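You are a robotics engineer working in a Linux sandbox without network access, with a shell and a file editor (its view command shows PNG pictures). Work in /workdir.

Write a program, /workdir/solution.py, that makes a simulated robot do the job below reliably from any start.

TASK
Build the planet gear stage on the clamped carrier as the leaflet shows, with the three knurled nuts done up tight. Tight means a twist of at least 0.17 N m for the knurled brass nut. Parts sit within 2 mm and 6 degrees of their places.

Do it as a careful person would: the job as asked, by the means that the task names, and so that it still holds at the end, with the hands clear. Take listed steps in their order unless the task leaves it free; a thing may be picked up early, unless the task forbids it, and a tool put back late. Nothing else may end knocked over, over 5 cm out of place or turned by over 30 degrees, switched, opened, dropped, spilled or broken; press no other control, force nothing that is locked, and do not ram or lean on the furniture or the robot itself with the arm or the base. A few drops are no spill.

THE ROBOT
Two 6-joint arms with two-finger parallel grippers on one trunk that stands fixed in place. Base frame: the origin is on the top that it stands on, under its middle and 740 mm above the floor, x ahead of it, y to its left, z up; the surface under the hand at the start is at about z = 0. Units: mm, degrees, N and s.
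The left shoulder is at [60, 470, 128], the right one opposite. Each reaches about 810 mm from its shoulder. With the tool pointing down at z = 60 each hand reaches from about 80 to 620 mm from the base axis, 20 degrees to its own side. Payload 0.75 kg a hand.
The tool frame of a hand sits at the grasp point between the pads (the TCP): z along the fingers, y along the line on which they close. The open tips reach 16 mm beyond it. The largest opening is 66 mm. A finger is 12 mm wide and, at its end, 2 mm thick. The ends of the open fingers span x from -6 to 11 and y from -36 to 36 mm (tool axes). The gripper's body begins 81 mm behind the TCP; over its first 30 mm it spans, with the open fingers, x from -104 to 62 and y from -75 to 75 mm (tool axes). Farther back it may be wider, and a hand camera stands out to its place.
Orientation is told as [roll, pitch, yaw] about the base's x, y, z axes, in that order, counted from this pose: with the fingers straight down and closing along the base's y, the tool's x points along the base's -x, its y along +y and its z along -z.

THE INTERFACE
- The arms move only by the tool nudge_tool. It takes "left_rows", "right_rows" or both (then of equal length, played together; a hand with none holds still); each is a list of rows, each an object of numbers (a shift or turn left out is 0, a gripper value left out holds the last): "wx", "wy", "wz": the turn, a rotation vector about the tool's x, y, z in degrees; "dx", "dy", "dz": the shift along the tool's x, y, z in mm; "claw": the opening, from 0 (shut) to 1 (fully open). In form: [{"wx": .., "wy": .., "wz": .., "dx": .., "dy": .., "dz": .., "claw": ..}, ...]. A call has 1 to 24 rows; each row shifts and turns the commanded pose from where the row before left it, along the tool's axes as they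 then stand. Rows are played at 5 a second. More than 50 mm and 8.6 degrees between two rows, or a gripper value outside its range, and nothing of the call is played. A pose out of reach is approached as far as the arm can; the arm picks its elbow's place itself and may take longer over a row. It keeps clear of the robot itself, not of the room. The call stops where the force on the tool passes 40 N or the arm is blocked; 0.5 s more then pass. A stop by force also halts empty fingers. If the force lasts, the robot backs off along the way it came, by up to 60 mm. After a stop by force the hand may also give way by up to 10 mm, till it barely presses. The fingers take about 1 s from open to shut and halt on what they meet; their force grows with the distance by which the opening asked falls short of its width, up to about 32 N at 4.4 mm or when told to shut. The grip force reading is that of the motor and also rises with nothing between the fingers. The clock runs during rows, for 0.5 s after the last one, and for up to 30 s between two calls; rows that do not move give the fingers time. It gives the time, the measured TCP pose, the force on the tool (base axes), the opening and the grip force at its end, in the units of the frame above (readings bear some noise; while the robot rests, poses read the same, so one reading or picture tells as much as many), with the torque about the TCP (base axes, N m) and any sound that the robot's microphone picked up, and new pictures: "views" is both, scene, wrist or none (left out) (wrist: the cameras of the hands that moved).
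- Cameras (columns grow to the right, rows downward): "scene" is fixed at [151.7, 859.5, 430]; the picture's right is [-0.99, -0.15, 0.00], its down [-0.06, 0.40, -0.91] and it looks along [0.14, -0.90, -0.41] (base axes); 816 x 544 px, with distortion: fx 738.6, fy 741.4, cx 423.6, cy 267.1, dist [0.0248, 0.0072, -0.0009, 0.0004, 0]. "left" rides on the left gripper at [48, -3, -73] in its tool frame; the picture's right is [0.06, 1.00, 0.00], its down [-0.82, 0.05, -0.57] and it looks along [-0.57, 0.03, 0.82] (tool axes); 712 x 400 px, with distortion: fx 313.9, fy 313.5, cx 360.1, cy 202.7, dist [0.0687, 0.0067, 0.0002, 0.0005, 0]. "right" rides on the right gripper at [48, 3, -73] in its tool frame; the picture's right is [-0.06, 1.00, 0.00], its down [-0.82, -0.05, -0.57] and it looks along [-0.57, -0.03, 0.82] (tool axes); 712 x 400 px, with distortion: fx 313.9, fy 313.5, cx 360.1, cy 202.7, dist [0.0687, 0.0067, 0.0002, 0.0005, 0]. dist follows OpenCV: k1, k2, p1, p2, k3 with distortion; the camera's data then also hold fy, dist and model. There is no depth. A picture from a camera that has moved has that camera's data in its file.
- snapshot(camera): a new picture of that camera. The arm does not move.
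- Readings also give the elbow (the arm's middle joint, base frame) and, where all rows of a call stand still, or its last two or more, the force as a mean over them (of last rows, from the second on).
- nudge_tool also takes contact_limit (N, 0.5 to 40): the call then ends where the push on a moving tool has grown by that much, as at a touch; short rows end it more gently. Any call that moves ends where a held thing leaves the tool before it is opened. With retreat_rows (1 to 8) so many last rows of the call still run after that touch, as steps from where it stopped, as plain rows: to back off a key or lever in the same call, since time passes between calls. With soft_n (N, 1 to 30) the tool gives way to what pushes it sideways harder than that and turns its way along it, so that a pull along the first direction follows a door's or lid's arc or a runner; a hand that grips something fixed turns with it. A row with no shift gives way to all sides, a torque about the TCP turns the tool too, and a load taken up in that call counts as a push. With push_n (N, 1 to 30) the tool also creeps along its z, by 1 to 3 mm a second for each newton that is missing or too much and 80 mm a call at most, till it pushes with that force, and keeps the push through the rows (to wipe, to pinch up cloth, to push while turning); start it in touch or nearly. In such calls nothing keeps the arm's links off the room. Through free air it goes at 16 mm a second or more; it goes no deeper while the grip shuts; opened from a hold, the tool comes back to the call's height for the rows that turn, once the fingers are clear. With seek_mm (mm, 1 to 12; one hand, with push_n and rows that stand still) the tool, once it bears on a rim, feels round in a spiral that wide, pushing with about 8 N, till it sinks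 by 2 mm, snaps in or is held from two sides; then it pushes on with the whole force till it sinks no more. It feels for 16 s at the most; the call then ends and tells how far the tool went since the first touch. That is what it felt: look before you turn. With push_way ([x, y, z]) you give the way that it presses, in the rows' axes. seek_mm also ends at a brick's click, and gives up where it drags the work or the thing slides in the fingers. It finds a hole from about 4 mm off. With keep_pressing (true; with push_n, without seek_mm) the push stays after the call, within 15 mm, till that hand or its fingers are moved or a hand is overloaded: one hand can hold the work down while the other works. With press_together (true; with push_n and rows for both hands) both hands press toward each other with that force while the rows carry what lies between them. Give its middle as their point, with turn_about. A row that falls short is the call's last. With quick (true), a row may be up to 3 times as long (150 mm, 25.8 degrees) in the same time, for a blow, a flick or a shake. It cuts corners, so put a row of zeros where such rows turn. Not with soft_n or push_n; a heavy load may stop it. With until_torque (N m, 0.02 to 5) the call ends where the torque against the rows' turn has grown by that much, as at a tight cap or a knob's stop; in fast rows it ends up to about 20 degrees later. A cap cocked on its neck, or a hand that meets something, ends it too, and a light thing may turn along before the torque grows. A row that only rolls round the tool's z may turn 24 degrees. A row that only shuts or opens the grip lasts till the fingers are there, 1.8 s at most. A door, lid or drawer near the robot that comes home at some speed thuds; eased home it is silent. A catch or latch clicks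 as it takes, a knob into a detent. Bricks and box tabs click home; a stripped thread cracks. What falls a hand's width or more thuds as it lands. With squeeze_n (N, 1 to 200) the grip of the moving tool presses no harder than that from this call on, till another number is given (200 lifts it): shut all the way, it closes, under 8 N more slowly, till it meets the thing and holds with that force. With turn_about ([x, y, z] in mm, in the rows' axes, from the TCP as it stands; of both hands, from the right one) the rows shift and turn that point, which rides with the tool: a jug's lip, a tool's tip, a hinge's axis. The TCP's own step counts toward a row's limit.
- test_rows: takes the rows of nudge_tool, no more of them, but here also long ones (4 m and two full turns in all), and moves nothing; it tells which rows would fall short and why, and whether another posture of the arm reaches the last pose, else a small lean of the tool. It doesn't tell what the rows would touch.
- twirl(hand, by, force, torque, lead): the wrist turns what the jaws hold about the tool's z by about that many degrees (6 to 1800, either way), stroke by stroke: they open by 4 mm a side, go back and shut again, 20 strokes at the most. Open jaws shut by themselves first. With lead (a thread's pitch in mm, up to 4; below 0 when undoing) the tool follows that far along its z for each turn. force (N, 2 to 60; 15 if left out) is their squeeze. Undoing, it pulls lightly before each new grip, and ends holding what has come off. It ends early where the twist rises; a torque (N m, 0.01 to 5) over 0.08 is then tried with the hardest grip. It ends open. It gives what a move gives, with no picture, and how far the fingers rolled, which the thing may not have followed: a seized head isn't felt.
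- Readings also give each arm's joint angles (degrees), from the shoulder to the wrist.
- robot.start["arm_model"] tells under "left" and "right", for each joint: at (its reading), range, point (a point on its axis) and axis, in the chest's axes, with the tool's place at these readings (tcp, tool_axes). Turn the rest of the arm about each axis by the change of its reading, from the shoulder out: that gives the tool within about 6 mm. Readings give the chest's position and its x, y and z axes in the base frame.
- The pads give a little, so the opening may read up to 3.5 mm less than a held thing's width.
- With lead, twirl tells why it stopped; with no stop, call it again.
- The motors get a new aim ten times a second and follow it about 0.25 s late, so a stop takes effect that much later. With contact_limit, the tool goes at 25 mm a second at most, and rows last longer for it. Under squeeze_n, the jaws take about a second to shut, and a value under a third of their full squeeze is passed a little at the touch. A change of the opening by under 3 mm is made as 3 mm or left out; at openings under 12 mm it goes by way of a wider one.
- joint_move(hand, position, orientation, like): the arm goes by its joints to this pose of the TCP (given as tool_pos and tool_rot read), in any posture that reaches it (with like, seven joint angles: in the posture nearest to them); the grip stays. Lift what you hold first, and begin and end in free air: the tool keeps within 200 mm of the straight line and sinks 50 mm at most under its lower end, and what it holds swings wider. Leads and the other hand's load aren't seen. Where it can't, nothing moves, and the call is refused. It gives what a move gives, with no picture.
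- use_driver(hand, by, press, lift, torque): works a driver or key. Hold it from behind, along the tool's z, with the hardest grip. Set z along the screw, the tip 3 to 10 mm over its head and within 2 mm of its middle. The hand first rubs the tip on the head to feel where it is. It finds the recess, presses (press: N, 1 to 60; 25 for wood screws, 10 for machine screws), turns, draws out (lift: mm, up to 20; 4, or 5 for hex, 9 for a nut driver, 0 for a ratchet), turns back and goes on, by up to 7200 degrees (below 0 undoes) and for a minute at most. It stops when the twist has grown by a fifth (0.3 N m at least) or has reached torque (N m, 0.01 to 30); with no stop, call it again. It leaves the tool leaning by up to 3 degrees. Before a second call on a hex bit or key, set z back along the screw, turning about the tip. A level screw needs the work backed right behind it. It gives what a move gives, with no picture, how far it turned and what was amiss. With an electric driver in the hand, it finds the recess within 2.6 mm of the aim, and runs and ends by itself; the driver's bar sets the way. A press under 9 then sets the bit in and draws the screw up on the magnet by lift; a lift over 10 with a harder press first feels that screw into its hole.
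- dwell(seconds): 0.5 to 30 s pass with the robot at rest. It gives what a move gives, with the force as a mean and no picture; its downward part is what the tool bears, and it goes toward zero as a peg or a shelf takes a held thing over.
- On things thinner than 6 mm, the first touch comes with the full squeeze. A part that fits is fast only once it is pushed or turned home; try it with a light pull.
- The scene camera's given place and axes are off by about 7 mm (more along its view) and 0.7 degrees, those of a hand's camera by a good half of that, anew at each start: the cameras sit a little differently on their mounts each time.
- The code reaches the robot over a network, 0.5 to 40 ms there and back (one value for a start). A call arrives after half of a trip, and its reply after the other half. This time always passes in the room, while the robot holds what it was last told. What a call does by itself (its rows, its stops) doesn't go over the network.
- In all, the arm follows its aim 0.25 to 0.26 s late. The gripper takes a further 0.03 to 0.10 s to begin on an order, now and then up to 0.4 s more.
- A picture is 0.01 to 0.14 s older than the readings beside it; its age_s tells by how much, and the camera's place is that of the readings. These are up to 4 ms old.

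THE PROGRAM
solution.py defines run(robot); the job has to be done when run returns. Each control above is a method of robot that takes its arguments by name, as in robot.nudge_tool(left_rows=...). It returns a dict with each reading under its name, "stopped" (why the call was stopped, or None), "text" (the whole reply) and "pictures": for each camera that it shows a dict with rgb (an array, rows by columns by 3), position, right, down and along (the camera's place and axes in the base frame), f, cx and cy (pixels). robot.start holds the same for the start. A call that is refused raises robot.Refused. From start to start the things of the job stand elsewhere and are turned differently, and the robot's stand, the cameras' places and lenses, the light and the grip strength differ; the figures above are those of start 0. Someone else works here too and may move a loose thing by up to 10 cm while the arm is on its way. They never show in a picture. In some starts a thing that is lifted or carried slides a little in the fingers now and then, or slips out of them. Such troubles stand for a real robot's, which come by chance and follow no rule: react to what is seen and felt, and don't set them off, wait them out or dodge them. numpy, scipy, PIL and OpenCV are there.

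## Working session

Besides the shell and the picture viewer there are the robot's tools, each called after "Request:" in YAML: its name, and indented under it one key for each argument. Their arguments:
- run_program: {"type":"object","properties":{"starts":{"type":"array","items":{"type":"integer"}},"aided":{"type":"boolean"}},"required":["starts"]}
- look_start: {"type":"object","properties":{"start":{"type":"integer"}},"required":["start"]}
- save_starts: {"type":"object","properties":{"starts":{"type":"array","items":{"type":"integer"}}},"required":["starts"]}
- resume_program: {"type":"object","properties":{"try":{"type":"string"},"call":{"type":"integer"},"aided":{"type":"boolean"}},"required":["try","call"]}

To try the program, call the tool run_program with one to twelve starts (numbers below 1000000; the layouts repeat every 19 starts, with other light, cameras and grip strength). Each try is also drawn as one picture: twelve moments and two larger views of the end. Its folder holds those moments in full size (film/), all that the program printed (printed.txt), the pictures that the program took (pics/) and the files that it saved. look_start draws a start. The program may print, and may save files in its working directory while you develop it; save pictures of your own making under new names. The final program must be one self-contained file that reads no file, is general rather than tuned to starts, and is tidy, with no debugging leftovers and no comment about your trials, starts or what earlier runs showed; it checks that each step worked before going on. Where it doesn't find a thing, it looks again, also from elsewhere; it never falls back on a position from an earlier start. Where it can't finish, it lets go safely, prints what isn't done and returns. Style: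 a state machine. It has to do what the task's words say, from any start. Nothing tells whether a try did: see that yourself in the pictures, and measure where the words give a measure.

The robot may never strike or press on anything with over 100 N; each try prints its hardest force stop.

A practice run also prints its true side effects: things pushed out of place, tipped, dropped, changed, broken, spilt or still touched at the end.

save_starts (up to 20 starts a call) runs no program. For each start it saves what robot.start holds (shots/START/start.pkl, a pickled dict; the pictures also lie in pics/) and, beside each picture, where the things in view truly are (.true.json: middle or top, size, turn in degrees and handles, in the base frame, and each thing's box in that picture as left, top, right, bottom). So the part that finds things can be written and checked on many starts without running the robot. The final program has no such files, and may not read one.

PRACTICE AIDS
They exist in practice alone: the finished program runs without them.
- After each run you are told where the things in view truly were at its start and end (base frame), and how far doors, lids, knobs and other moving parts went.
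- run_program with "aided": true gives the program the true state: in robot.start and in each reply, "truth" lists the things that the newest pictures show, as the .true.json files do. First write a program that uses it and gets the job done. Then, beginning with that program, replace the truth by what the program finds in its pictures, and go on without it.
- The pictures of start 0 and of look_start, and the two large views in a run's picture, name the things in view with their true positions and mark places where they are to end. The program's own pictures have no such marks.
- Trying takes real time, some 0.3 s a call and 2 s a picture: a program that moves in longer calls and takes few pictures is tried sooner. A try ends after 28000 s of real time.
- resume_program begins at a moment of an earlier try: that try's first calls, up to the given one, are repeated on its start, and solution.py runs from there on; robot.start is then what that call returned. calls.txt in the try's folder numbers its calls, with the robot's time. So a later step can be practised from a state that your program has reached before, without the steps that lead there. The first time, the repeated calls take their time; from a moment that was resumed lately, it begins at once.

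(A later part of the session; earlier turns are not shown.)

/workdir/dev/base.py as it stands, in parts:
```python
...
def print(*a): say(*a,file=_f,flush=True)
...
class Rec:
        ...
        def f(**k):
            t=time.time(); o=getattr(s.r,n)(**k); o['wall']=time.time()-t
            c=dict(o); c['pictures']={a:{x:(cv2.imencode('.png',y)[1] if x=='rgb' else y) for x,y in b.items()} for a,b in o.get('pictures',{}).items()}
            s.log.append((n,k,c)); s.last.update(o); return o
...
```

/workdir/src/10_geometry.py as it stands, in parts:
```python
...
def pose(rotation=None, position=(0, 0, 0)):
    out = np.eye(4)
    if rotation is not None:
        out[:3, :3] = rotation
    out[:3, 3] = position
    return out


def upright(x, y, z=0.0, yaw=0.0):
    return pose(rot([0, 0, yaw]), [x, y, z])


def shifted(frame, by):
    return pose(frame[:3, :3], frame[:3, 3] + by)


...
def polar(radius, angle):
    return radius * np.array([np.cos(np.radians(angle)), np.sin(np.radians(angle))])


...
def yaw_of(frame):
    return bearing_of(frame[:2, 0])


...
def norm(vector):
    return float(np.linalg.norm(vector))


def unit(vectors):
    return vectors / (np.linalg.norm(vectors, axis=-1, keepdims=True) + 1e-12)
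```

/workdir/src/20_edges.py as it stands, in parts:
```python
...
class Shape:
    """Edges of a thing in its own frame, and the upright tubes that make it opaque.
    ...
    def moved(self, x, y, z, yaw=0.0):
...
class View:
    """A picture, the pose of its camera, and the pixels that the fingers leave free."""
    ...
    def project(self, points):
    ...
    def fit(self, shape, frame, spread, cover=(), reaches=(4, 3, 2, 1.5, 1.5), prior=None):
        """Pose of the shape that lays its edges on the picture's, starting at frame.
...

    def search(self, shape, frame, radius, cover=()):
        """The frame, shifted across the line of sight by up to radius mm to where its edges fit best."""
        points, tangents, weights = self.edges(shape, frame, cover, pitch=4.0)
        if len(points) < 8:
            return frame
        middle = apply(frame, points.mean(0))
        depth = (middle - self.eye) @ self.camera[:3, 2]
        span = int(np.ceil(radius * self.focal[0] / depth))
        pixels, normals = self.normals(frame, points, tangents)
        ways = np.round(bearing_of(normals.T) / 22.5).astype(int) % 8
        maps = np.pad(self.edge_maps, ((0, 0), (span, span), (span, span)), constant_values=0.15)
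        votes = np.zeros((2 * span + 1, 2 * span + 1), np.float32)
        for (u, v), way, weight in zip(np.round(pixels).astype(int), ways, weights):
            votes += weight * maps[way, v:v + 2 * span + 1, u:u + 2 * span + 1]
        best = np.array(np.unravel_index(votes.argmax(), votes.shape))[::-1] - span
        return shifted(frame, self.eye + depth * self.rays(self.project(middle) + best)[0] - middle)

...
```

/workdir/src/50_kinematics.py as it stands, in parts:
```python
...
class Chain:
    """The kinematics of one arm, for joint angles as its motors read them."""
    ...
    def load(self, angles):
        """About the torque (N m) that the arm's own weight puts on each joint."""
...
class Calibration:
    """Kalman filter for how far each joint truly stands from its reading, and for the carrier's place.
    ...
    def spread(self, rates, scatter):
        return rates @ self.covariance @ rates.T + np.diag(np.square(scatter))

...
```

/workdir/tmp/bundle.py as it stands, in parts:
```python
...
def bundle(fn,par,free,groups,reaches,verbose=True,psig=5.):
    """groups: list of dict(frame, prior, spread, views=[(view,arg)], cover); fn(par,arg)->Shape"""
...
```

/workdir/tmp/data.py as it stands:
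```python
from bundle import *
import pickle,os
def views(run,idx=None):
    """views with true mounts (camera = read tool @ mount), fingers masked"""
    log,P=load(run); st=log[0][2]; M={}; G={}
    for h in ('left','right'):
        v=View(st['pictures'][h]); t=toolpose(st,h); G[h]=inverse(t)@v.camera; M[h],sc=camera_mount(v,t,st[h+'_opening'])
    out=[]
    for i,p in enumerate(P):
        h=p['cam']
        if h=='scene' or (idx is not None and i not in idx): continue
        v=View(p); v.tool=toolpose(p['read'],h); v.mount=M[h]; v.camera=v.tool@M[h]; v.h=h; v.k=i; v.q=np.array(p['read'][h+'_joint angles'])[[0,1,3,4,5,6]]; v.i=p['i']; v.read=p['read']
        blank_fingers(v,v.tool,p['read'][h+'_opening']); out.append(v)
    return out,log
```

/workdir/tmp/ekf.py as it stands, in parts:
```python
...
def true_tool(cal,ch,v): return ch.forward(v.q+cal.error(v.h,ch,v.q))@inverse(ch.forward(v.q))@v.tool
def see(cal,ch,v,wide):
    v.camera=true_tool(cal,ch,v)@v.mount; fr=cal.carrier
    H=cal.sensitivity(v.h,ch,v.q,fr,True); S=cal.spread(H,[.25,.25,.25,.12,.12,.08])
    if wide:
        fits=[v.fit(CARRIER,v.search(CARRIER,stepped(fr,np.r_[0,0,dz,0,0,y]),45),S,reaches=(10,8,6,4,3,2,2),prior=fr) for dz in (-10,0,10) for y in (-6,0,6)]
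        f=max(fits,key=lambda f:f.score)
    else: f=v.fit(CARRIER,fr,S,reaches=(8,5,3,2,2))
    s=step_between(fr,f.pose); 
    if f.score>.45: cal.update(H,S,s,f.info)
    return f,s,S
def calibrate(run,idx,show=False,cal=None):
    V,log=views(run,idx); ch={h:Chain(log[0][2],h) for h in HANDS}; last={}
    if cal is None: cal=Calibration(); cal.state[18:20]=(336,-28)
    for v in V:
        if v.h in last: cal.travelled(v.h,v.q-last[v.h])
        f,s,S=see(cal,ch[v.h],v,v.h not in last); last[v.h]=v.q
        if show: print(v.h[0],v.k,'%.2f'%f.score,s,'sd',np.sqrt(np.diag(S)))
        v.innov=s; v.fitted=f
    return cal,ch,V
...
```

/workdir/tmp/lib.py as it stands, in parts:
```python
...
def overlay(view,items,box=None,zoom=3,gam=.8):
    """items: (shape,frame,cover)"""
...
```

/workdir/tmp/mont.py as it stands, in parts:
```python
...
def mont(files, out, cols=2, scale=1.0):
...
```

```bash
cd /workdir && python - <<'E'
s=open('src/20_edges.py').read()
s=s.replace('''    def search(self, shape, frame, radius, cover=()):''','''    def find(self, shape, frame, spread, cover=()):
        """Like fit, for a shape that may lie many pixels from where frame puts it."""
        sight = unit(frame[:3, 3] - self.eye)
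        deep = np.sqrt(sight @ spread[:3, :3] @ sight)
        radius = 2 + 3 * np.sqrt(np.linalg.eigvalsh(spread[:3, :3])[-1])
        starts = [self.search(shape, shifted(frame, depth * sight), radius, cover)
                  for depth in ((-1.3 * deep, 0, 1.3 * deep) if deep > 4 else (0,))]
        if abs(self.project(starts[0][:3, 3]) - self.project(frame[:3, 3])).max() > 2:
            starts.append(frame)
        reaches = (9, 7, 5, 4, 3, 2, 2) if radius > 12 else (5, 3, 2, 2)
        return max((self.fit(shape, start, spread, cover, reaches, frame) for start in starts),
                   key=lambda fit: fit.score)

    def search(self, shape, frame, radius, cover=()):''')
open('src/20_edges.py','w').write(s)
s=open('tmp/ekf.py').read()
a=s.index('    if wide:'); b=s.index('    s=step_between')
s=s[:a]+'    f=v.find(CARRIER,fr,S)\n'+s[b:]
s=s.replace("print(v.h[0],v.k,'%.2f'%f.score,s,'sd',np.sqrt(np.diag(S)))","print(v.h[0],v.k,'%.2f'%f.score,s)")
open('tmp/ekf.py','w').write(s)
E
time python tmp/ekf.py | awk 'NR<8||NR>31'; cat > tmp/v2.py <<'E'
from ekf import *
cal=Calibration(); cal.state,cal.covariance=pickle.load(open('tmp/cal0.pkl','rb'))
V,log=views('005_start0',range(3,60)); ch={h:Chain(log[0][2],h) for h in HANDS}
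PARTS=dict(pin=(408,383,39),planet=(289,178,16),bush=(184,338,19),sun=(397,-341,54),nut=(298,-384,22),bearing=(284,-204,8),ring=(138,-270,18))
by={k:[] for k in PARTS}
for v in V:
    v.camera=true_tool(cal,ch[v.h],v)@v.mount
    k=min(PARTS,key=lambda k:norm(v.tool[:2,3]-PARTS[k][:2])); by[k].append(v)
def crop(v,c,h,w,size=380):
    px=v.project(np.array([c[0],c[1],h/2])); d=(np.array([c[0],c[1],h/2])-v.eye)@v.camera[:3,2]; r=w*v.focal[0]/d
    return overlay(v,[],(px[0]-r,px[1]-r,px[0]+r,px[1]+r),size,.7)
if __name__=='__main__':
    print({k:[v.k for v in x] for k,x in by.items()})
    mont([crop(by[k][i],PARTS[k],PARTS[k][2],w) for k,w in (('pin',19),('planet',24),('bush',18),('sun',27)) for i in (1,2,4,-1)],'tmp/a.png',4)
E
rm -f tmp/a.png; python tmp/v2.py
```

```text
l 27 0.68 [15.19 13.35  0.46  1.71 -2.66  1.68]
l 28 0.68 [-4.55 -4.03  0.28 -0.05  0.25  0.  ]
l 29 0.71 [-0.32 -0.44 -0.19  0.03 -0.06  0.11]
l 30 0.71 [-0.55 -0.36 -0.37  0.05  0.19  0.03]
l 31 0.69 [ 0.36 -0.15 -0.16 -0.03 -0.13  0.05]
l 32 0.58 [ 0.05 -0.63  0.33 -0.02 -0.12  0.08]
l 33 0.57 [-0.9   0.4  -0.07  0.06  0.07  0.01]
r 58 0.64 [-0.89 -0.88 -1.   -0.12  0.06  0.03]
[ -1.38   1.11  -0.49   3.15   0.03  -3.6   -0.11  -0.03   0.02   0.19   1.12  -0.13  -1.83  -0.44   4.03  -0.1    0.01   0.04 338.13 -27.85   1.31  -0.  ]
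[0.15 0.34 0.76 0.11 0.31 0.24 0.03 0.24 0.53 0.14 0.35 0.75 0.1  0.31 0.24 0.03 0.24 0.53 1.25 0.87 1.41 0.18]
{'pin': [3, 4, 5, 6, 7, 8, 9], 'planet': [10, 11, 12, 13, 14, 15, 16], 'bush': [17, 18, 19, 20, 21], 'sun': [22, 23, 24, 25, 26, 27, 28], 'nut': [29, 30, 31, 32, 33, 34], 'bearing': [35, 36, 37, 38, 39, 40, 41], 'ring': [42, 43, 44, 45, 46, 47]}
real	0m4.875s
user	0m4.560s
sys	0m0.511s
```

View /workdir/tmp/a.png

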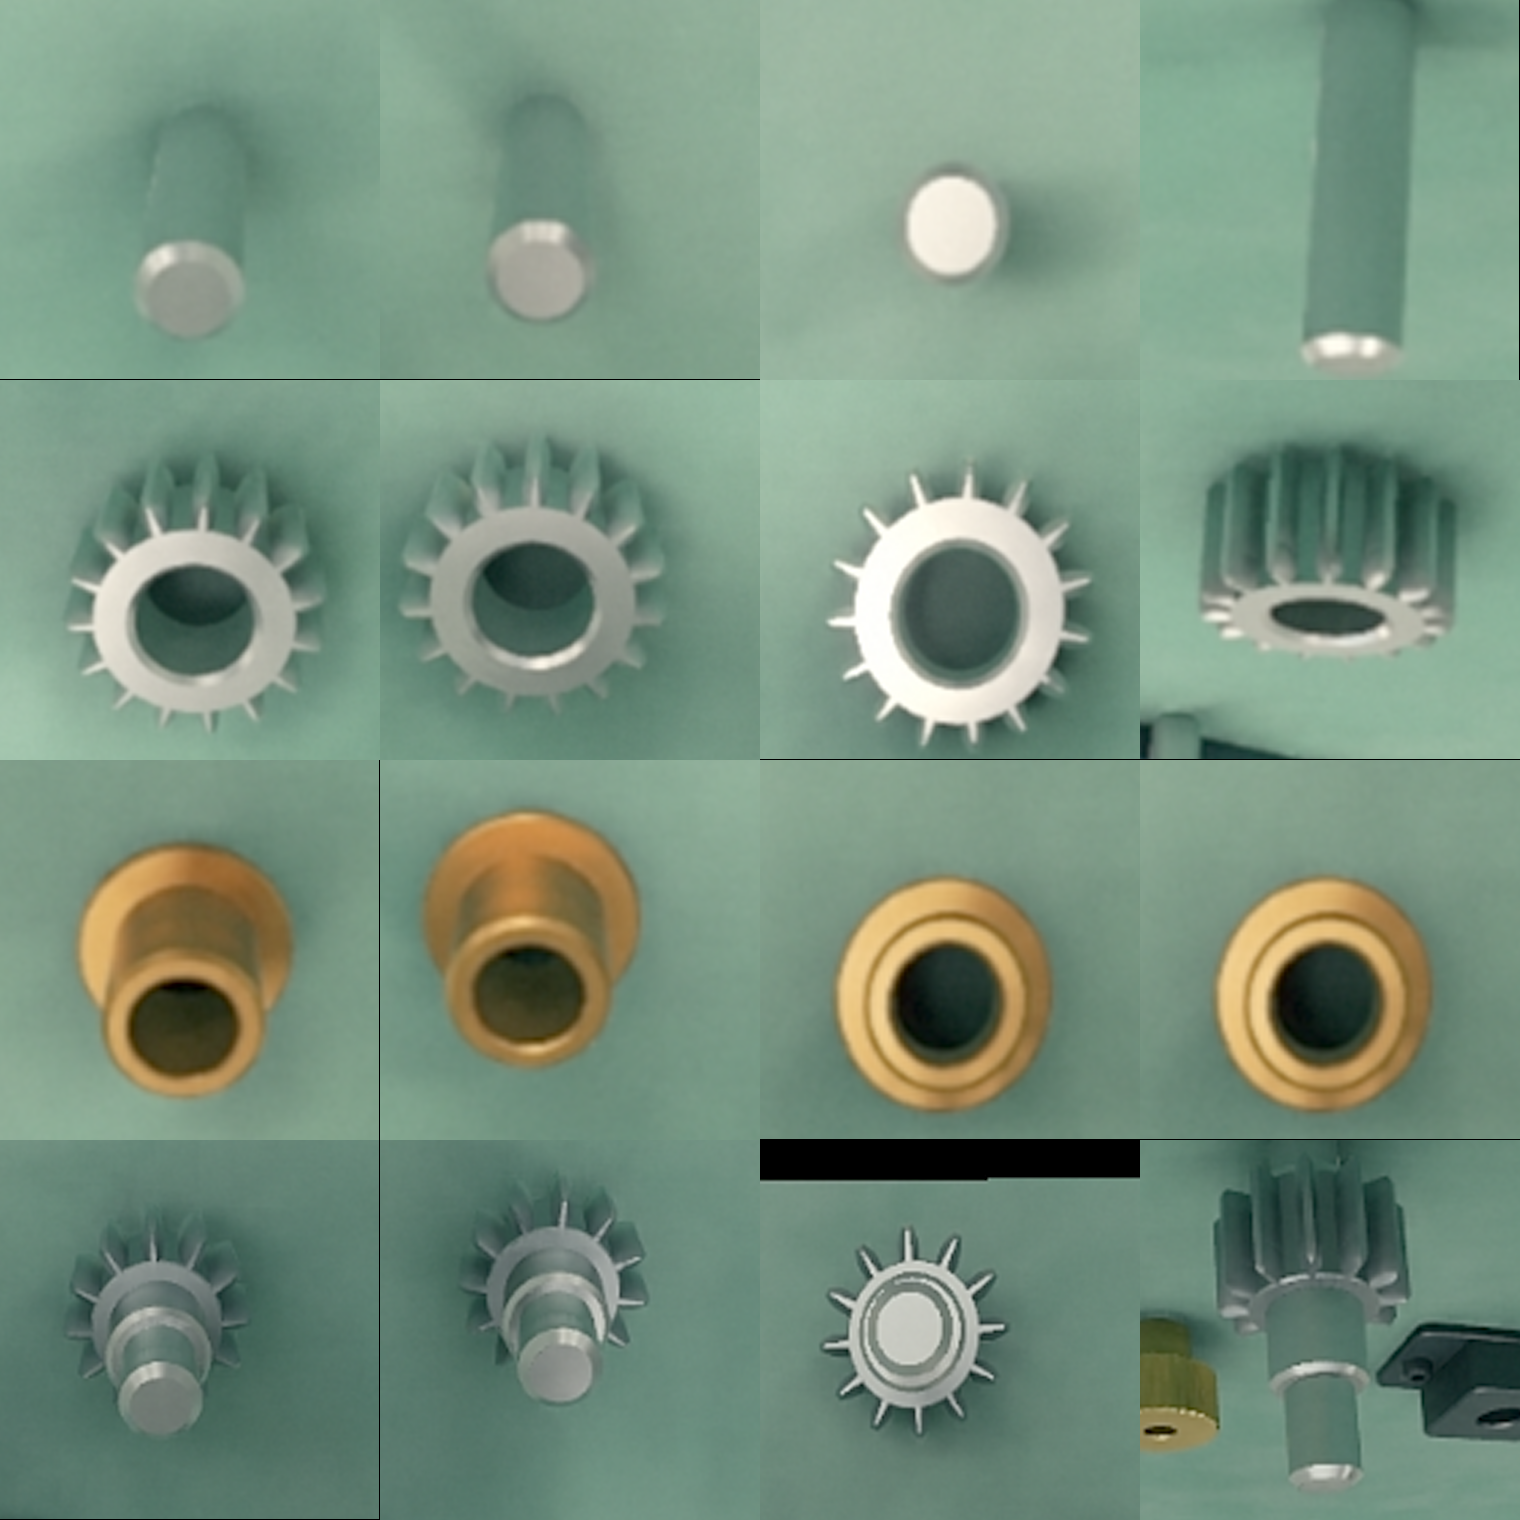

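```bash
cd /workdir && cat > tmp/v3.py <<'E'
from v2 import *
V8,log8=views('005_start8',range(3,10))
ims=[crop(by[k][i],PARTS[k],PARTS[k][2],w) for k,w in (('nut',20),('bearing',18),('ring',66)) for i in (1,2,4,-1)]
ims+=[crop(V8[i],(350,-163),17,52) for i in (1,2,4,-1)]
mont(ims,'tmp/a.png',4)
E
rm -f tmp/a.png; python tmp/v3.py
```

```text
(no output)
```

View /workdir/tmp/a.png

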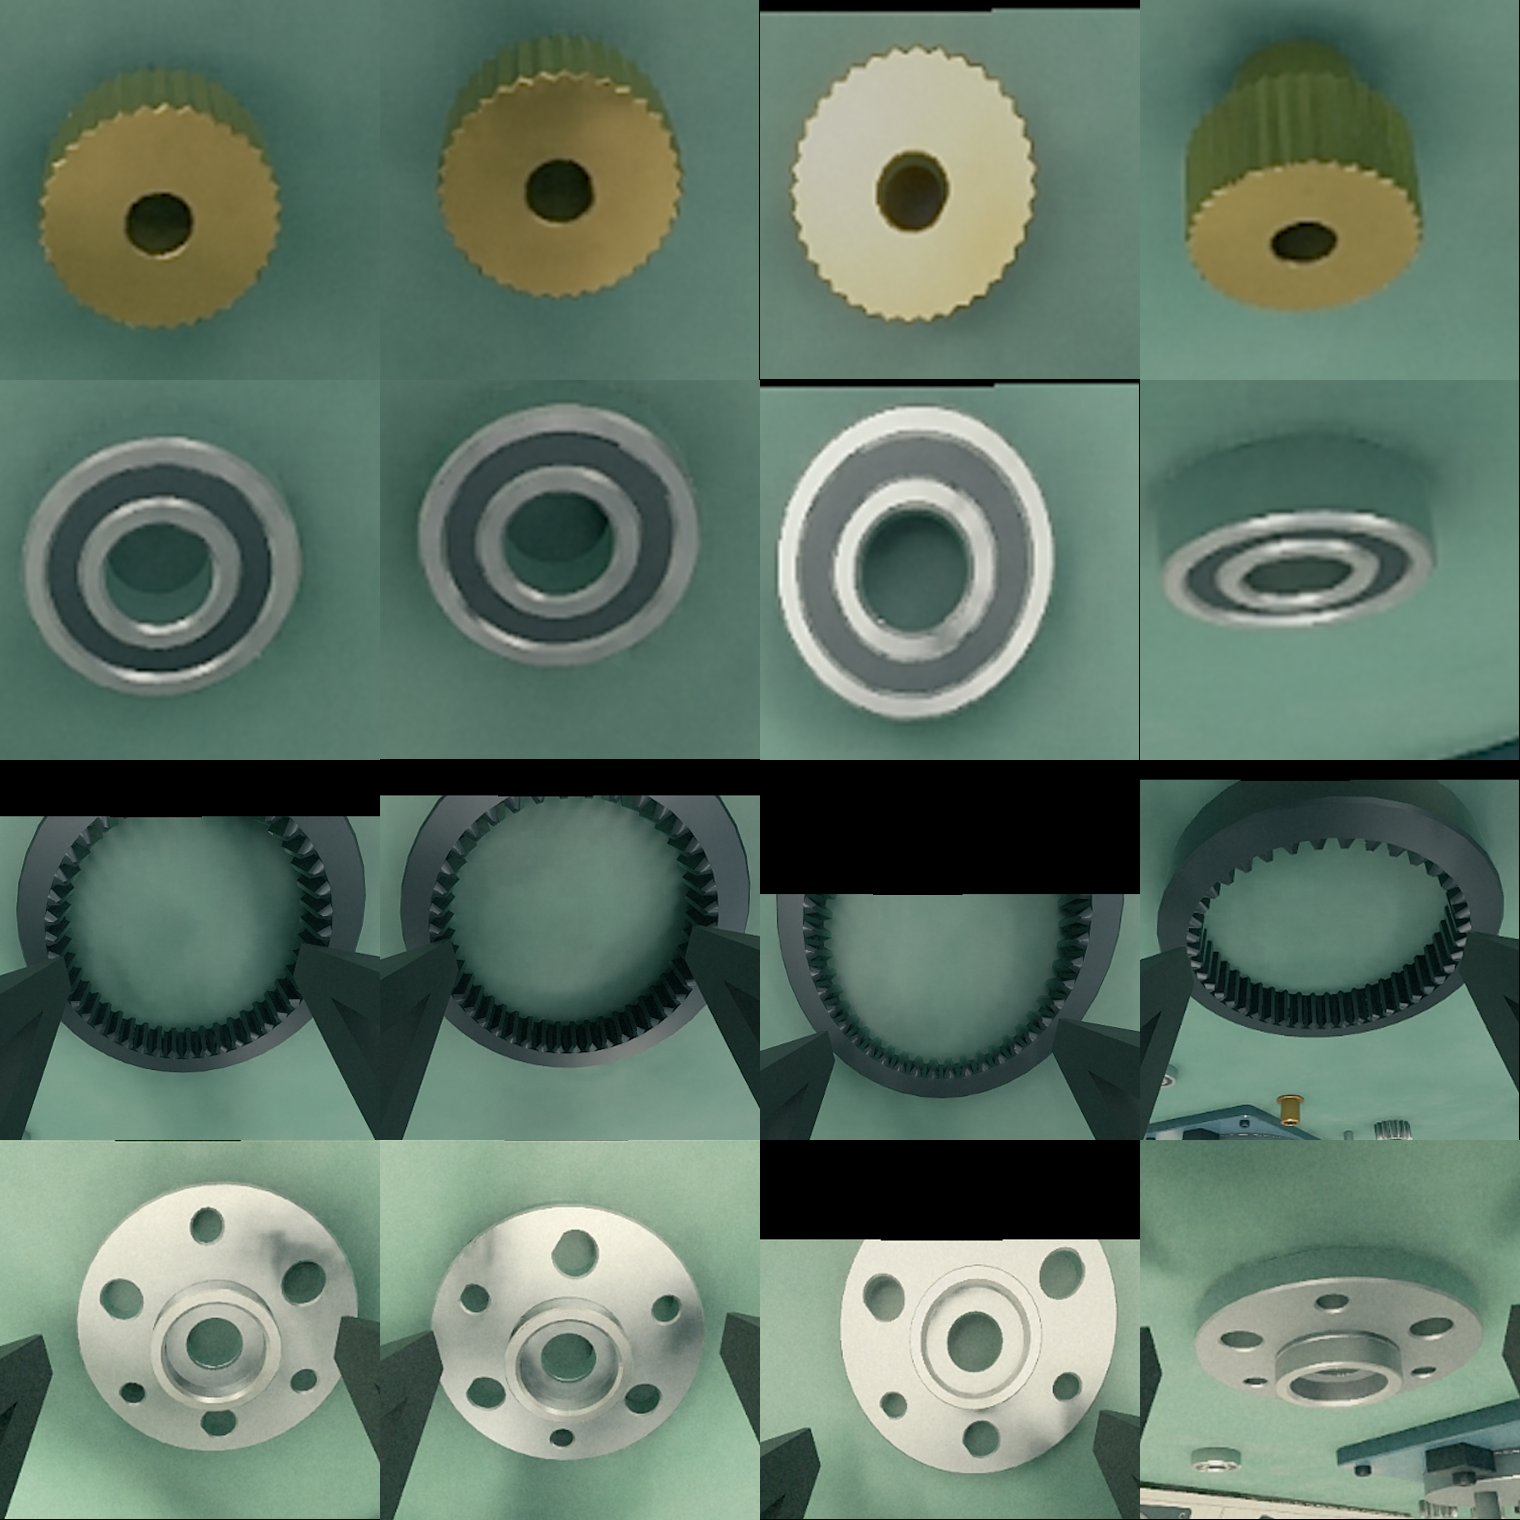

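```bash
cd /workdir && cat > tmp/parts.py <<'E'
from v2 import *
import sys
A,N,F=ALL,NEAR,FAR
def gen(spec):
    """spec: rims [(r,z,arc,w)], sides [(r,z0,z1,w)], tubes [(ri,ro,z0,z1)] with names or numbers"""
    def fn(p,_=None):
        g=lambda x: eval(x,{},p) if isinstance(x,str) else x
        rims=[(0,0,g(r),g(z),a,w) for r,z,a,w in spec[0]]; tubes=[(0,0,*map(g,t)) for t in spec[2]]
        for R,a0,r in (spec[3] if len(spec)>3 else []):
            for a in (0,120,240):
                rims.append((*polar(g(R),a+a0+p['yaw']),g(r),g('zp'),A,1.5))
        return Shape(rims,[(0,0,g(r),g(a),g(b),w) for r,a,b,w in spec[1]],[],tubes).moved(p['x'],p['y'],p['dz'])
    return fn
S=dict(
 pin=(([('r1',39,A,1),('r2','z2',N,1),('r3','z3',N,1)],[('r3',2,37,1)],[(0,3.5,0,38.5),(0,4.7,2,37)]),dict(r1=4.,r2=5.,z2=38.,r3=5.,z3=1.)),
 planet=(([('r1',16,A,1),('r2',16,N,1),('r3','z3',F,1),('r4',0,F,.5)],[],[(8.6,12,0,15.5)]),dict(r1=12.5,r2=8.,r3=7.5,z3=15.,r4=7.5)),
 bush=(([('r1','z1',A,1),('r2','z1',N,.5),('r3',19,A,1),('r4','z4',A,1)],[('r2',3,18,1)],[(0,6.9,1,18),(0,10,0,1)]),dict(r1=11.,z1=1.5,r2=7.4,r3=7.3,r4=5.2,z4=18.7)),
 sun=(([('r1',54,A,1),('r2','z2',N,1),('r3','z3',A,1),('r4','z4',A,1),('r5','z4',N,1),('r2','z3',N,.5)],[('r2',40,52,1),('r5',28,37,1)],[(0,3.5,0,53.5),(0,4.7,0,52),(0,6.2,0,37),(0,9,10,24)]),dict(r1=4.,r2=5.,z2=53.,r3=6.5,z3=38.,r4=9.5,z4=26.,r5=6.5)),
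 nut=(([('r1',22,A,1),('r2',22,A,1.5),('r3','z3',N,1),('r4',0,N,1)],[('r3',10,21,1),('r4',.5,8,1)],[(0,11,10,21.5)]),dict(r1=11.6,r2=3.2,r3=11.7,z3=9.,r4=6.5)),
 bearing=(([('r1','z1',A,1),('r2',8,A,1),('r3',8,A,1),('r4','z4',A,1),('r5',0,N,.5)],[('r5',.5,7,.5)],[(5.6,12.4,0,7)]),dict(r1=13.,z1=7.6,r2=10.5,r3=7.6,r4=5.1,z4=7.6,r5=13.)),
 ring=(([('r1',18,A,1),('r2',0,N,1),('r3',18,A,.5),('r4','z4',F,.5)],[('r1',1,17,1)],[(46,52,0,17.5)]),dict(r1=53.,r2=53.,r3=44.5,r4=41.,z4=1.)),
 plate=(([('r1','zp',A,1),('r2',0,N,.5),('r3',17,A,1),('r4','z4',A,1),('r5','zp',N,1),('r6','z6',A,1)],[('r5',9,16,1)],[(13.8,15.3,7,16),(7.5,37,0,6)],[('R1',0,'h1'),('R2',60,'h2')]),dict(r1=38.,zp=8.,r2=38.,r3=16.,r4=13.5,z4=17.,r5=16.,r6=7.,z6=9.,R1=27.,R2=29.,h1=5.3,h2=3.4,yaw=0.)),
)
def run(k,V,xy,par=None,sp=(.7,.7,.7,.25,.25,.25)):
    fn=gen(S[k][0]); par=dict(S[k][1],x=0.,y=0.,dz=0.,**(par or {})); G=[]
    for v in V:
        c=upright(*xy,1.); f=v.find(fn(par),c,np.diag(np.array([2,2,1,.3,.3,.3])**2)) if sp[0]<2 else v.find(fn(par),c,np.diag(np.array(sp)**2.))
        G.append(dict(frame=f.pose,prior=c,spread=sp,views=[(v,None)]))
    m=np.mean([g['frame'][:3,3] for g in G],0)
    for g in G: g['prior']=upright(*m)
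    print(k,m,end=' ')
    par=bundle(fn,par,list(par),G,[4,3,3,2,2,2,2,2],psig=1)
    return [overlay(g['views'][0][0],[(fn(par),g['frame'])],None,380,.7) for g in G]
if __name__=='__main__':
    ims=[]
    for k in sys.argv[1:]:
        if k=='plate':
            V=views('005_start8',range(3,10))[0]; fn=gen(S[k][0]); 
            sc=[(V[1].find(fn(dict(S[k][1],x=0,y=0,dz=0,yaw=y)),upright(350,-163),np.diag(np.array([8,8,5,3,3,1.])**2)).score,y) for y in range(0,120,8)]
            im=run(k,V,(350,-163),dict(yaw=float(max(sc)[1])),(8,8,5,3,3,3)) if 0 else None
            S[k][1]['yaw']=float(max(sc)[1]); im=run(k,V,(350,-163),None,(8,8,5,3,3,3))
        else: im=run(k,by[k],PARTS[k][:2])
        ims+=[im[i] for i in (1,3,4,-1)]
    mont(ims,'tmp/a.png',4)
E
rm -f tmp/a.png; python tmp/parts.py pin planet bush sun
```

```text
pin [409.82 383.4    0.47] score 0.59 rms 0.23 r1=3.785(0.06) r2=4.963(0.10) z2=37.686(0.25) r3=4.905(0.05) z3=0.138(0.40) x=1.463(0.34) y=-0.252(0.27) dz=-2.486(0.49)
planet [291.77 175.82  -0.37] score 0.84 rms 0.17 r1=12.617(0.06) r2=8.382(0.07) r3=7.607(0.10) z3=14.902(0.18) r4=7.885(0.11) x=1.097(0.29) y=-1.380(0.32) dz=-2.277(0.48)
bush [186.32 335.07   0.31] score 0.76 rms 0.27 r1=10.753(0.08) z1=1.585(0.29) r2=7.394(0.07) r3=6.818(0.06) r4=5.167(0.06) z4=18.879(0.22) x=0.369(0.33) y=-0.255(0.32) dz=-1.598(0.70)
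sun [ 397.29 -345.26    0.37] score 0.65 rms 0.29 r1=3.741(0.08) r2=4.965(0.05) z2=52.130(0.30) r3=7.067(0.06) z3=38.601(0.30) r4=9.447(0.06) z4=26.770(0.31) r5=6.904(0.06) x=1.564(0.32) y=0.362(0.27) dz=-3.717(0.51)
```

View /workdir/tmp/a.png

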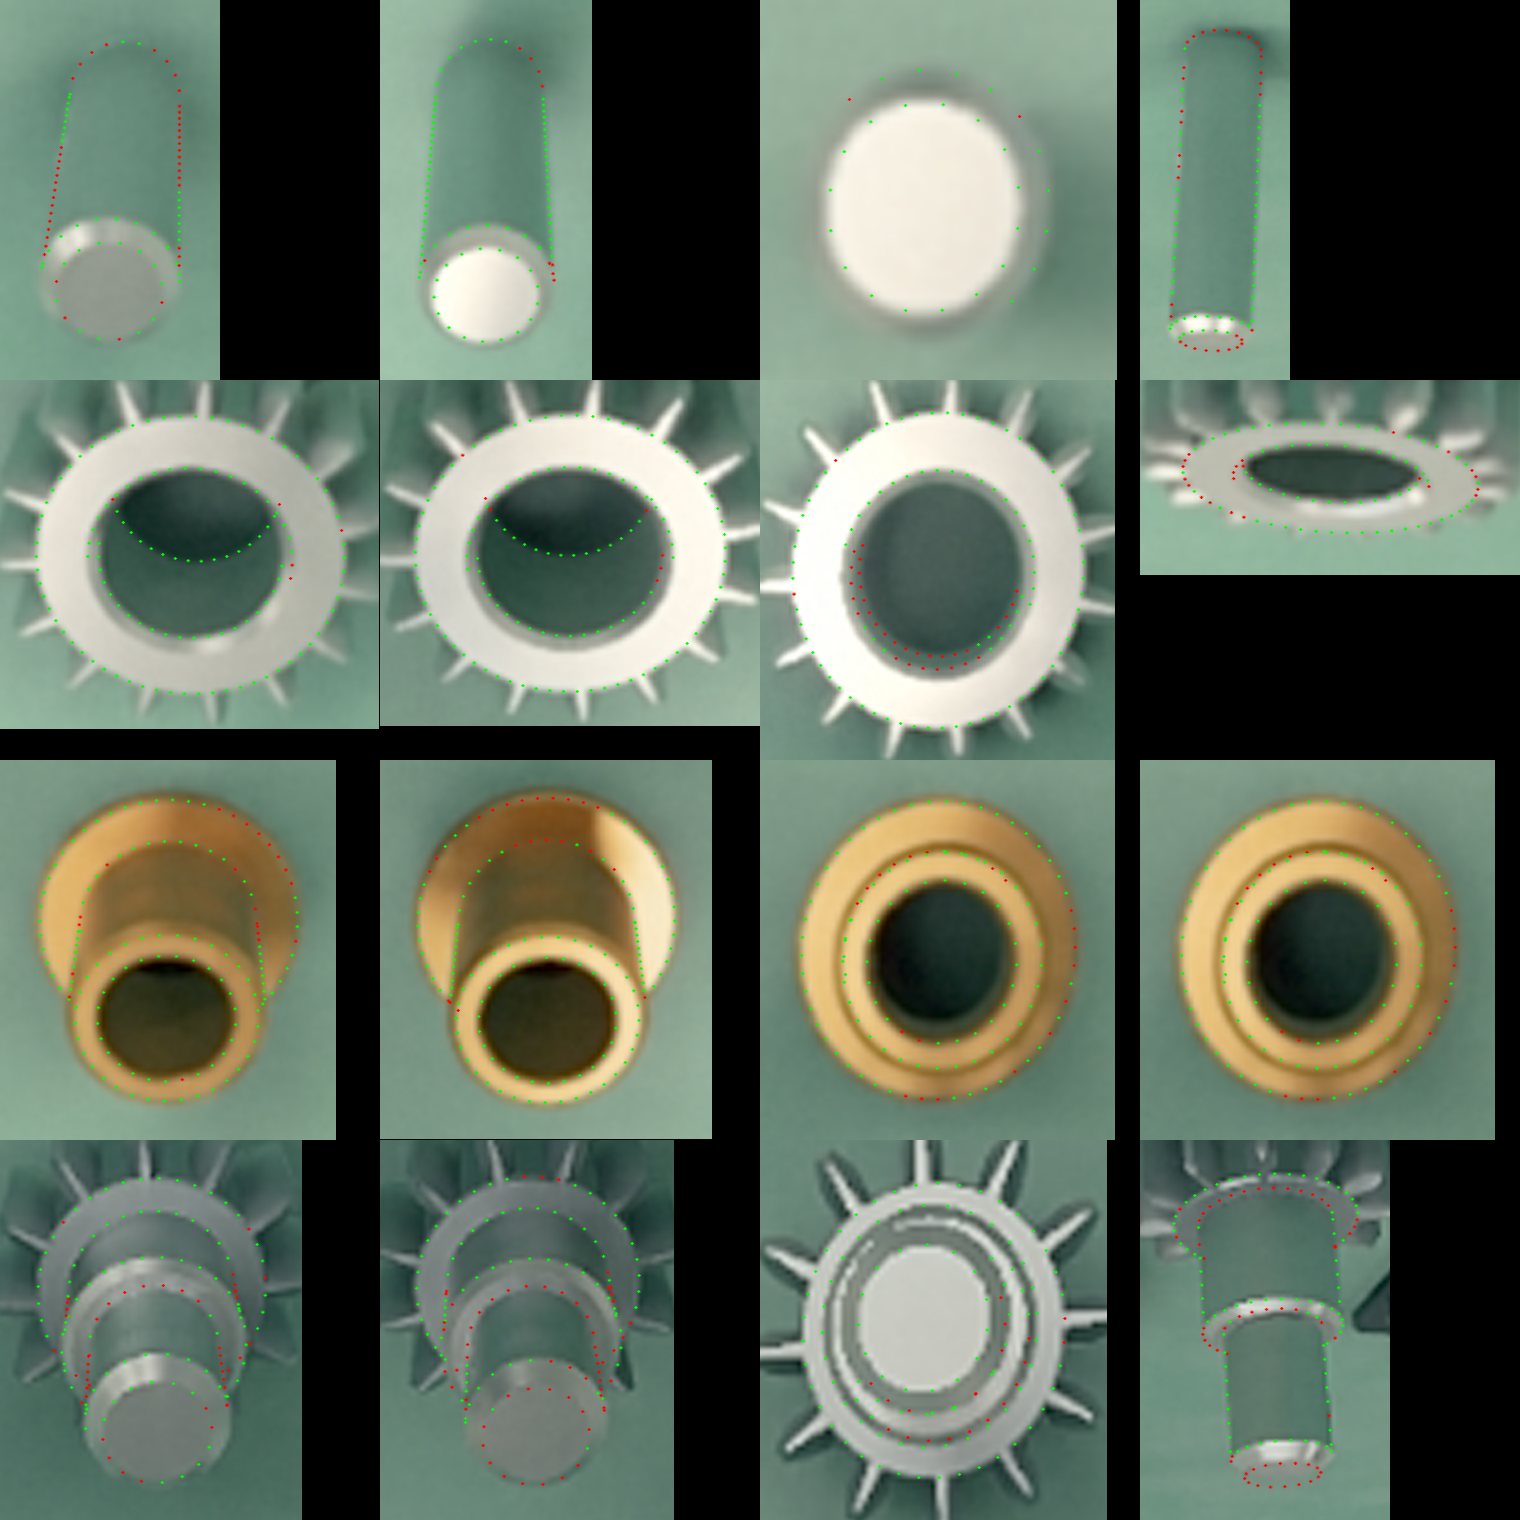

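```bash
cd /workdir && rm -f tmp/a.png; python tmp/parts.py nut bearing ring plate
```

```text
nut [ 298.39 -387.55   -0.93] score 0.67 rms 0.31 r1=11.662(0.07) r2=3.387(0.05) r3=12.056(0.08) z3=11.054(0.24) r4=6.901(0.22) x=0.852(0.32) y=0.204(0.28) dz=-3.013(0.58)
bearing [ 285.69 -206.64   -1.7 ] score 0.68 rms 0.29 r1=12.927(0.07) z1=8.031(0.08) r2=10.628(0.06) r3=7.576(0.05) r4=5.216(0.05) z4=8.042(0.11) r5=12.936(0.10) x=0.502(0.29) y=0.593(0.30) dz=-1.971(0.48)
ring [ 139.59 -271.78   -1.97] score 0.68 rms 0.28 r1=53.230(0.26) r2=53.055(0.28) r3=44.973(0.22) r4=41.831(0.26) z4=0.932(0.29) x=0.636(0.28) y=0.183(0.31) dz=-1.058(0.52)
plate [ 348.47 -156.13    0.96] score 0.55 rms 0.37 r1=37.071(0.32) zp=7.904(0.10) r2=37.203(0.34) r3=16.421(0.14) r4=13.203(0.12) z4=15.914(0.10) r5=15.937(0.15) r6=7.022(0.08) z6=8.827(0.16) R1=26.599(0.23) R2=28.510(0.25) h1=5.319(0.05) h2=3.565(0.04) yaw=48.610(0.75) x=-0.171(0.95) y=-0.292(0.95) dz=1.511(0.90)
```

View /workdir/tmp/a.png

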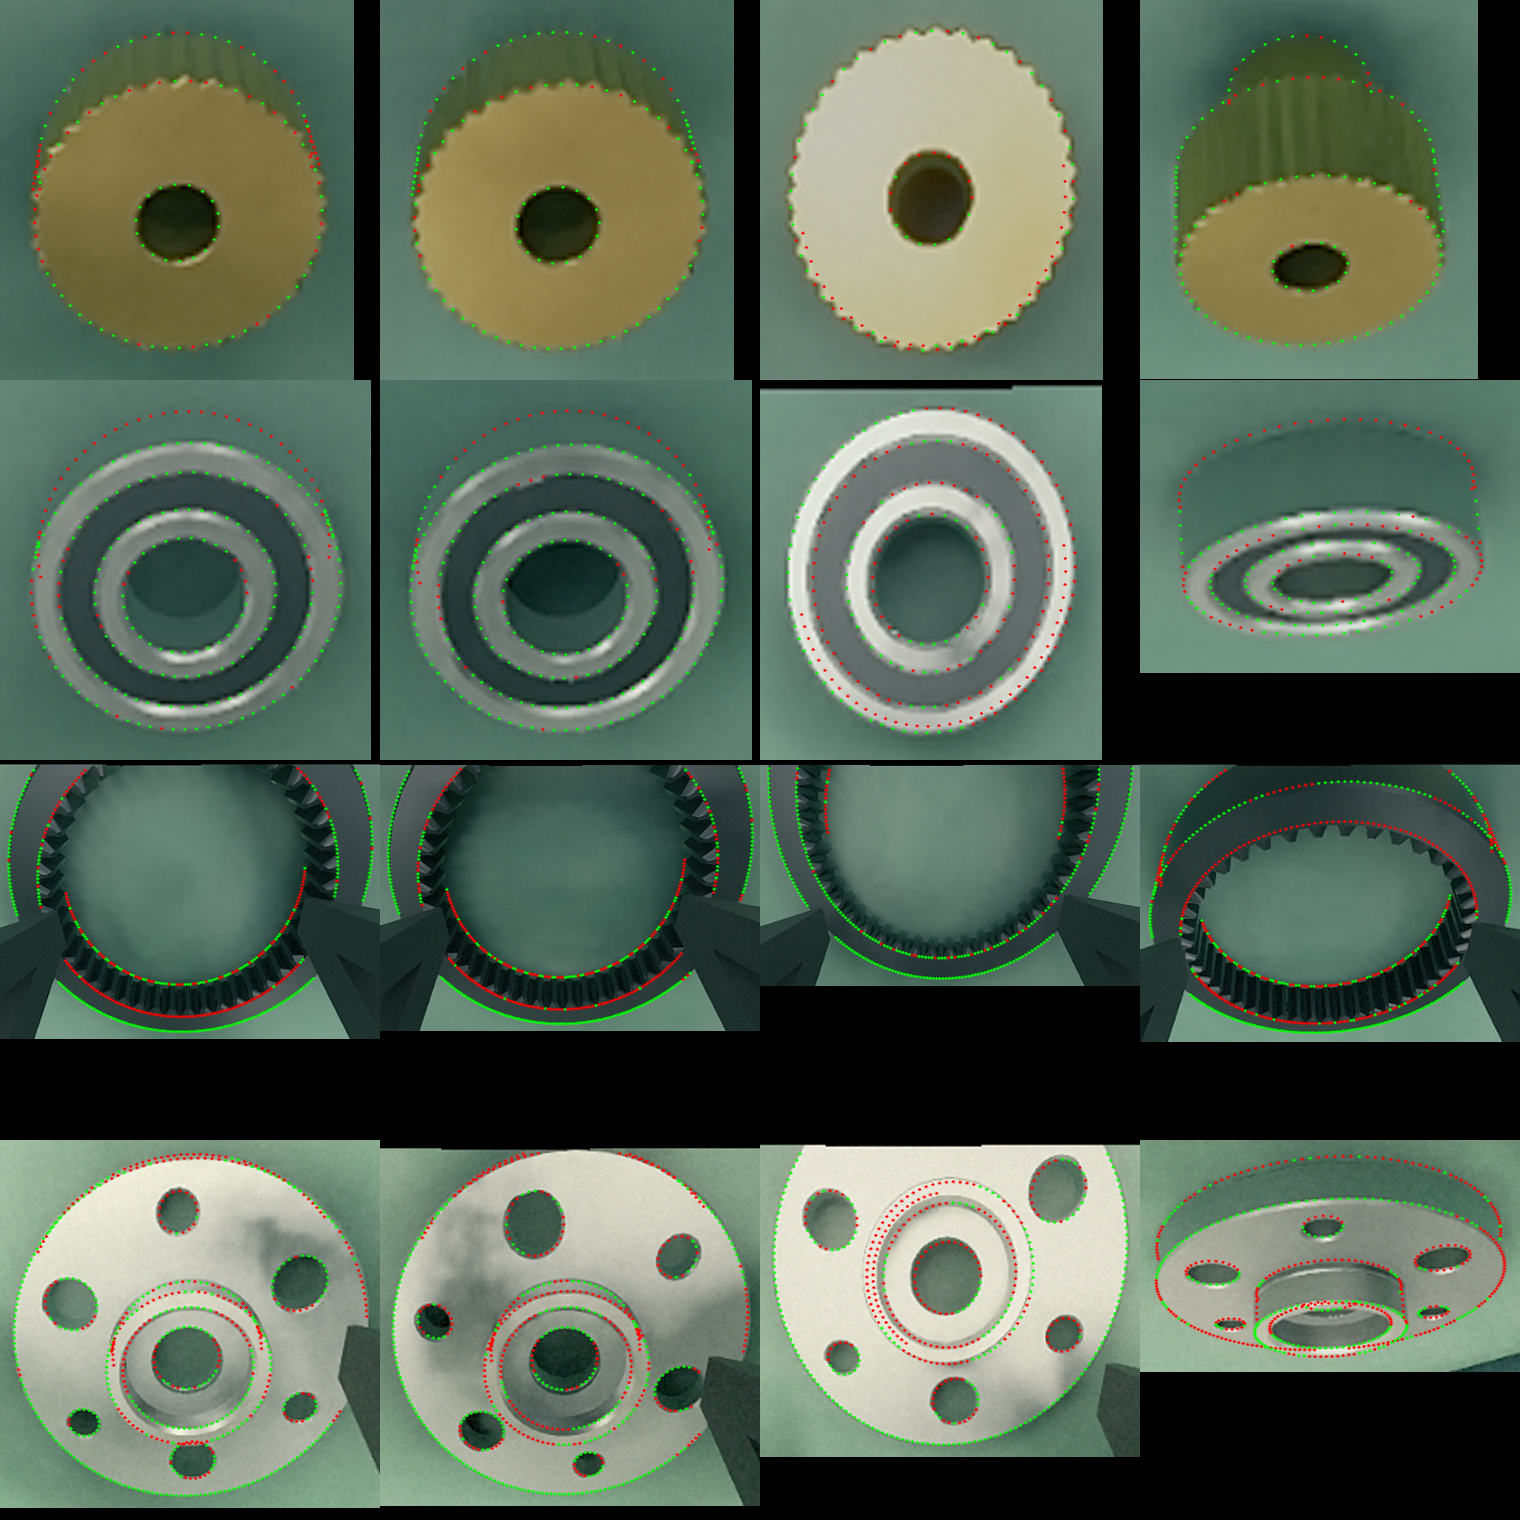

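```bash
cd /workdir && cat > tmp/car4.py <<'E'
from data import *
for s in range(19):
    st=pickle.load(open(f'shots/{s}/start.pkl','rb')); v=View(st['pictures']['scene'])
    best=None
    for x in range(120,440,40):
        c=upright(x,-20); f=v.fit(CARRIER,v.search(CARRIER,c,45),[60,60,4,.7,.7,8],reaches=(8,6,4,3,2),prior=c)
        if best is None or f.score>best.score: best=f
    print(s,'%.2f'%best.score,best.pose[:3,3].round(),round(yaw_of(best.pose),1),v.eye.round(),st['left_tool_pos'],st['right_tool_pos'])
E
python tmp/car4.py
```

```text
0 0.66 [338. -19.   2.] 0.4 [152. 860. 430.] [277.2, 78.7, 270.6] [357.5, -214.9, 236.8]
1 0.67 [143. -33.   3.] -0.3 [-436.  766.  608.] [396.4, 470.2, 281.6] [294.3, -373.8, 286.8]
2 0.67 [236. -32.   8.] -0.3 [-391.  655.  445.] [346.3, 67.6, 234.8] [316.6, -155.3, 236.3]
3 0.65 [ 333. -110.   -0.] 0.5 [-458.  813.  703.] [348.6, 51.1, 235.0] [314.1, -275.1, 322.2]
4 0.67 [339. -20.   5.] 0.4 [ 70. 881. 433.] [336.2, 105.2, 235.4] [313.1, -163.2, 290.2]
5 0.47 [299.   3.   2.] -0.9 [-217. 1210.  496.] [326.9, 130.9, 235.8] [343.4, -82.1, 234.8]
6 0.68 [336. -26.   1.] 0.5 [-464. -639.  590.] [323.8, 139.3, 235.9] [321.5, -145.5, 262.7]
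7 0.63 [340.  79.   8.] 0.1 [  -4. -908.  503.] [316.8, 155.9, 236.0] [325.7, -134.6, 235.6]
8 0.67 [390.  19.  -1.] 0.6 [232. 895. 372.] [327.2, 132.2, 235.8] [313.3, -161.7, 274.1]
9 0.62 [354. -22.   8.] -0.2 [-420.  502.  482.] [346.2, 69.1, 234.6] [314.0, -161.2, 283.4]
10 0.63 [325.  -1.   4.] 1.1 [-408. -734.  461.] [335.8, 107.1, 260.0] [319.8, -147.8, 236.0]
11 0.63 [367.  26.   0.] -1.2 [-85. 871. 459.] [315.6, 159.5, 290.2] [344.6, -78.6, 234.9]
12 0.64 [284. -76.   6.] -0.1 [-473.  686.  442.] [322.6, 142.7, 235.9] [318.3, -150.8, 259.5]
13 0.68 [355. -14.   4.] -0.2 [  54. -963.  360.] [307.8, 173.2, 236.2] [261.4, -119.9, 287.0]
14 0.30 [290. -57.  -2.] -4.4 [-329. -538.  486.] [318.7, 153.0, 283.0] [276.2, -83.1, 267.9]
15 0.63 [314.  21.   8.] 0.4 [-432.  706.  401.] [331.5, 120.1, 258.6] [318.5, -152.8, 236.1]
16 0.72 [393.  22.   0.] 0.3 [189. 869. 521.] [333.8, 113.1, 235.2] [315.9, -157.8, 236.2]
17 0.63 [292.  34.   7.] -0.0 [  55. -805.  421.] [341.9, 86.1, 235.2] [305.0, -178.3, 283.2]
18 0.55 [388. -61.   0.] 0.5 [-172. 1088.  612.] [346.2, 65.6, 234.6] [310.9, -279.8, 299.5]
```

```bash
cd /workdir && cat > tmp/car5.py <<'E'
from ekf import *
cal=Calibration(); cal.state[18:20]=(150,-30)
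cal,ch,V=calibrate('004_start1',range(27,59),False,cal)
for v in V: print(v.h[0],v.k,'%.2f'%v.fitted.score,v.q.round(0),end=' | ')
print(cal.state)
E
python tmp/car5.py; grep -h -i "reach\|RESYNC\|refused" runs/004_start1/out.txt | cut -c1-260 | head -8; python - <<'E'
import json,glob
for s in (1,2,12):
    T={}
    for f in glob.glob(f'/workdir/shots/{s}/pics/*.true.json'):
        d=json.load(open(f)); d=d if isinstance(d,list) else d.get('things',d)
        for t in d: T[(t['name'][:14],tuple(round(x) for x in t['centre'][:2]))]=1
    print(s,sorted(T))
E
```

```text
l 27 0.00 [ 10. -15. 124.   0.  74.   0.] | l 28 0.77 [77. 16. 87. -1. 74.  0.] | l 29 0.76 [77. 18. 84. -1. 75.  0.] | l 30 0.76 [77. 18. 84. -1. 75.  0.] | l 31 0.60 [77. 29. 73.  0. 79. 60.] | l 32 0.78 [ 73.  30.  72.  12.  81. -67.] | l 33 0.72 [ 76.  30.  72.   0.  79. -60.] | l 34 0.63 [76. 30. 73.  0. 79. -0.] | l 35 0.65 [76. 30. 71.  0. 82. -0.] | l 36 0.61 [76. 30. 72.  0. 79. -0.] | l 37 0.60 [76. 30. 73.  0. 79. -0.] | l 38 0.63 [76. 30. 73.  0. 79. -0.] | l 39 0.75 [77. 20. 86.  0. 72. -0.] | r 40 0.61 [ 76. -13. 112.  -0.  82.   0.] | r 41 0.64 [ 76.   6. 100.   0.  70.   0.] | r 42 0.59 [76. 20. 88.  0. 73.  0.] | r 43 0.55 [77. 17. 95.  0. 61. -0.] | r 44 0.60 [ 75.  20.  88.  -0.  73. -59.] | r 45 0.62 [  76.   22.   85.   -0.   74. -120.] | r 46 0.59 [ 71.  22.  87.  12.  74. -69.] | r 47 0.50 [75. 21. 88.  0. 74. 60.] | r 48 0.57 [75. 21. 88.  0. 73.  0.] | r 49 0.58 [75. 20. 86.  0. 77.  0.] | r 50 0.57 [75. 20. 88.  0. 73.  0.] | r 51 0.57 [75. 20. 88.  0. 73. -0.] | r 52 0.57 [75. 20. 88.  0. 73.  0.] | r 53 0.58 [ 76.  -2. 114.   0.  60.  -0.] | [  0.11   1.1   -0.31  -0.41  -1.02  -2.33  -0.1    0.02   0.     2.06   1.64  -0.34  -5.14  -1.96   0.47  -0.13  -0.06  -0.13 138.5  -26.83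   1.71   0.78]
RESYNC [] stopped in row 6 (right hand): the force on the tool passed its limit at 50 N (the readings are from after the stop); the commanded pose is now the measured one
RESYNC [] stopped in row 6 (right hand): the force on the tool passed its limit at 50 N (the readings are from after the stop); the commanded pose is now the measured one
refused it found no way there; nothing moved
RESYNC ["left hand out of reach, approached as far as the arm can: row 13 (row 13: the arm would meet the robot's body; short by 4.0 mm and 0.0 degrees)"] None
RESYNC ["left hand out of reach, approached as far as the arm can: row 1 (row 1: the arm would meet the robot's body; short by 18.0 mm and 1.0 degrees)"] None
RESYNC ["left hand out of reach, approached as far as the arm can: row 1 (row 1: the arm would meet the robot's body; short by 29.0 mm and 6.0 degrees)"] None
refused it found no way there; nothing moved
refused it found no way there; nothing moved
1 [('carrier top pl', (274, -462)), ('flanged bronze', (99, 135)), ('flanged bronze', (164, 87)), ('flanged bronze', (345, 133)), ('knurled brass ', (185, -163)), ('knurled brass ', (197, -324)), ('knurled brass ', (263, -174)), ('planet gear', (42, 287)), ('planet gear', (79, 223)), ('planet gear', (246, 51)), ('planet pin', (62, 55)), ('planet pin', (113, 78)), ('planet pin', (280, 139)), ('safety goggles', (455, 425)), ('sun gear shaft', (57, -175)), ('toothed ring g', (21, -291))]
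2 [('carrier top pl', (457, -315)), ('flanged bronze', (-41, 176)), ('flanged bronze', (97, 5)), ('flanged bronze', (134, 246)), ('knurled brass ', (260, -212)), ('knurled brass ', (275, -167)), ('knurled brass ', (348, -171)), ('planet gear', (46, 140)), ('planet gear', (330, -45)), ('planet gear', (371, 105)), ('planet pin', (165, -21)), ('planet pin', (248, 136)), ('planet pin', (398, 242)), ('sun gear shaft', (238, -336)), ('sun shaft bear', (392, -76)), ('toothed ring g', (78, -265))]
12 [('carrier top pl', (488, -384)), ('flanged bronze', (137, 50)), ('flanged bronze', (277, 105)), ('flanged bronze', (378, -81)), ('knurled brass ', (144, -289)), ('knurled brass ', (305, -331)), ('knurled brass ', (351, -205)), ('planet gear', (128, 312)), ('planet gear', (148, 213)), ('planet gear', (257, 188)), ('planet pin', (88, 198)), ('planet pin', (200, 81)), ('planet pin', (239, 257)), ('sun gear shaft', (298, -414)), ('sun shaft bear', (172, -94)), ('toothed ring g', (37, -276))]
```

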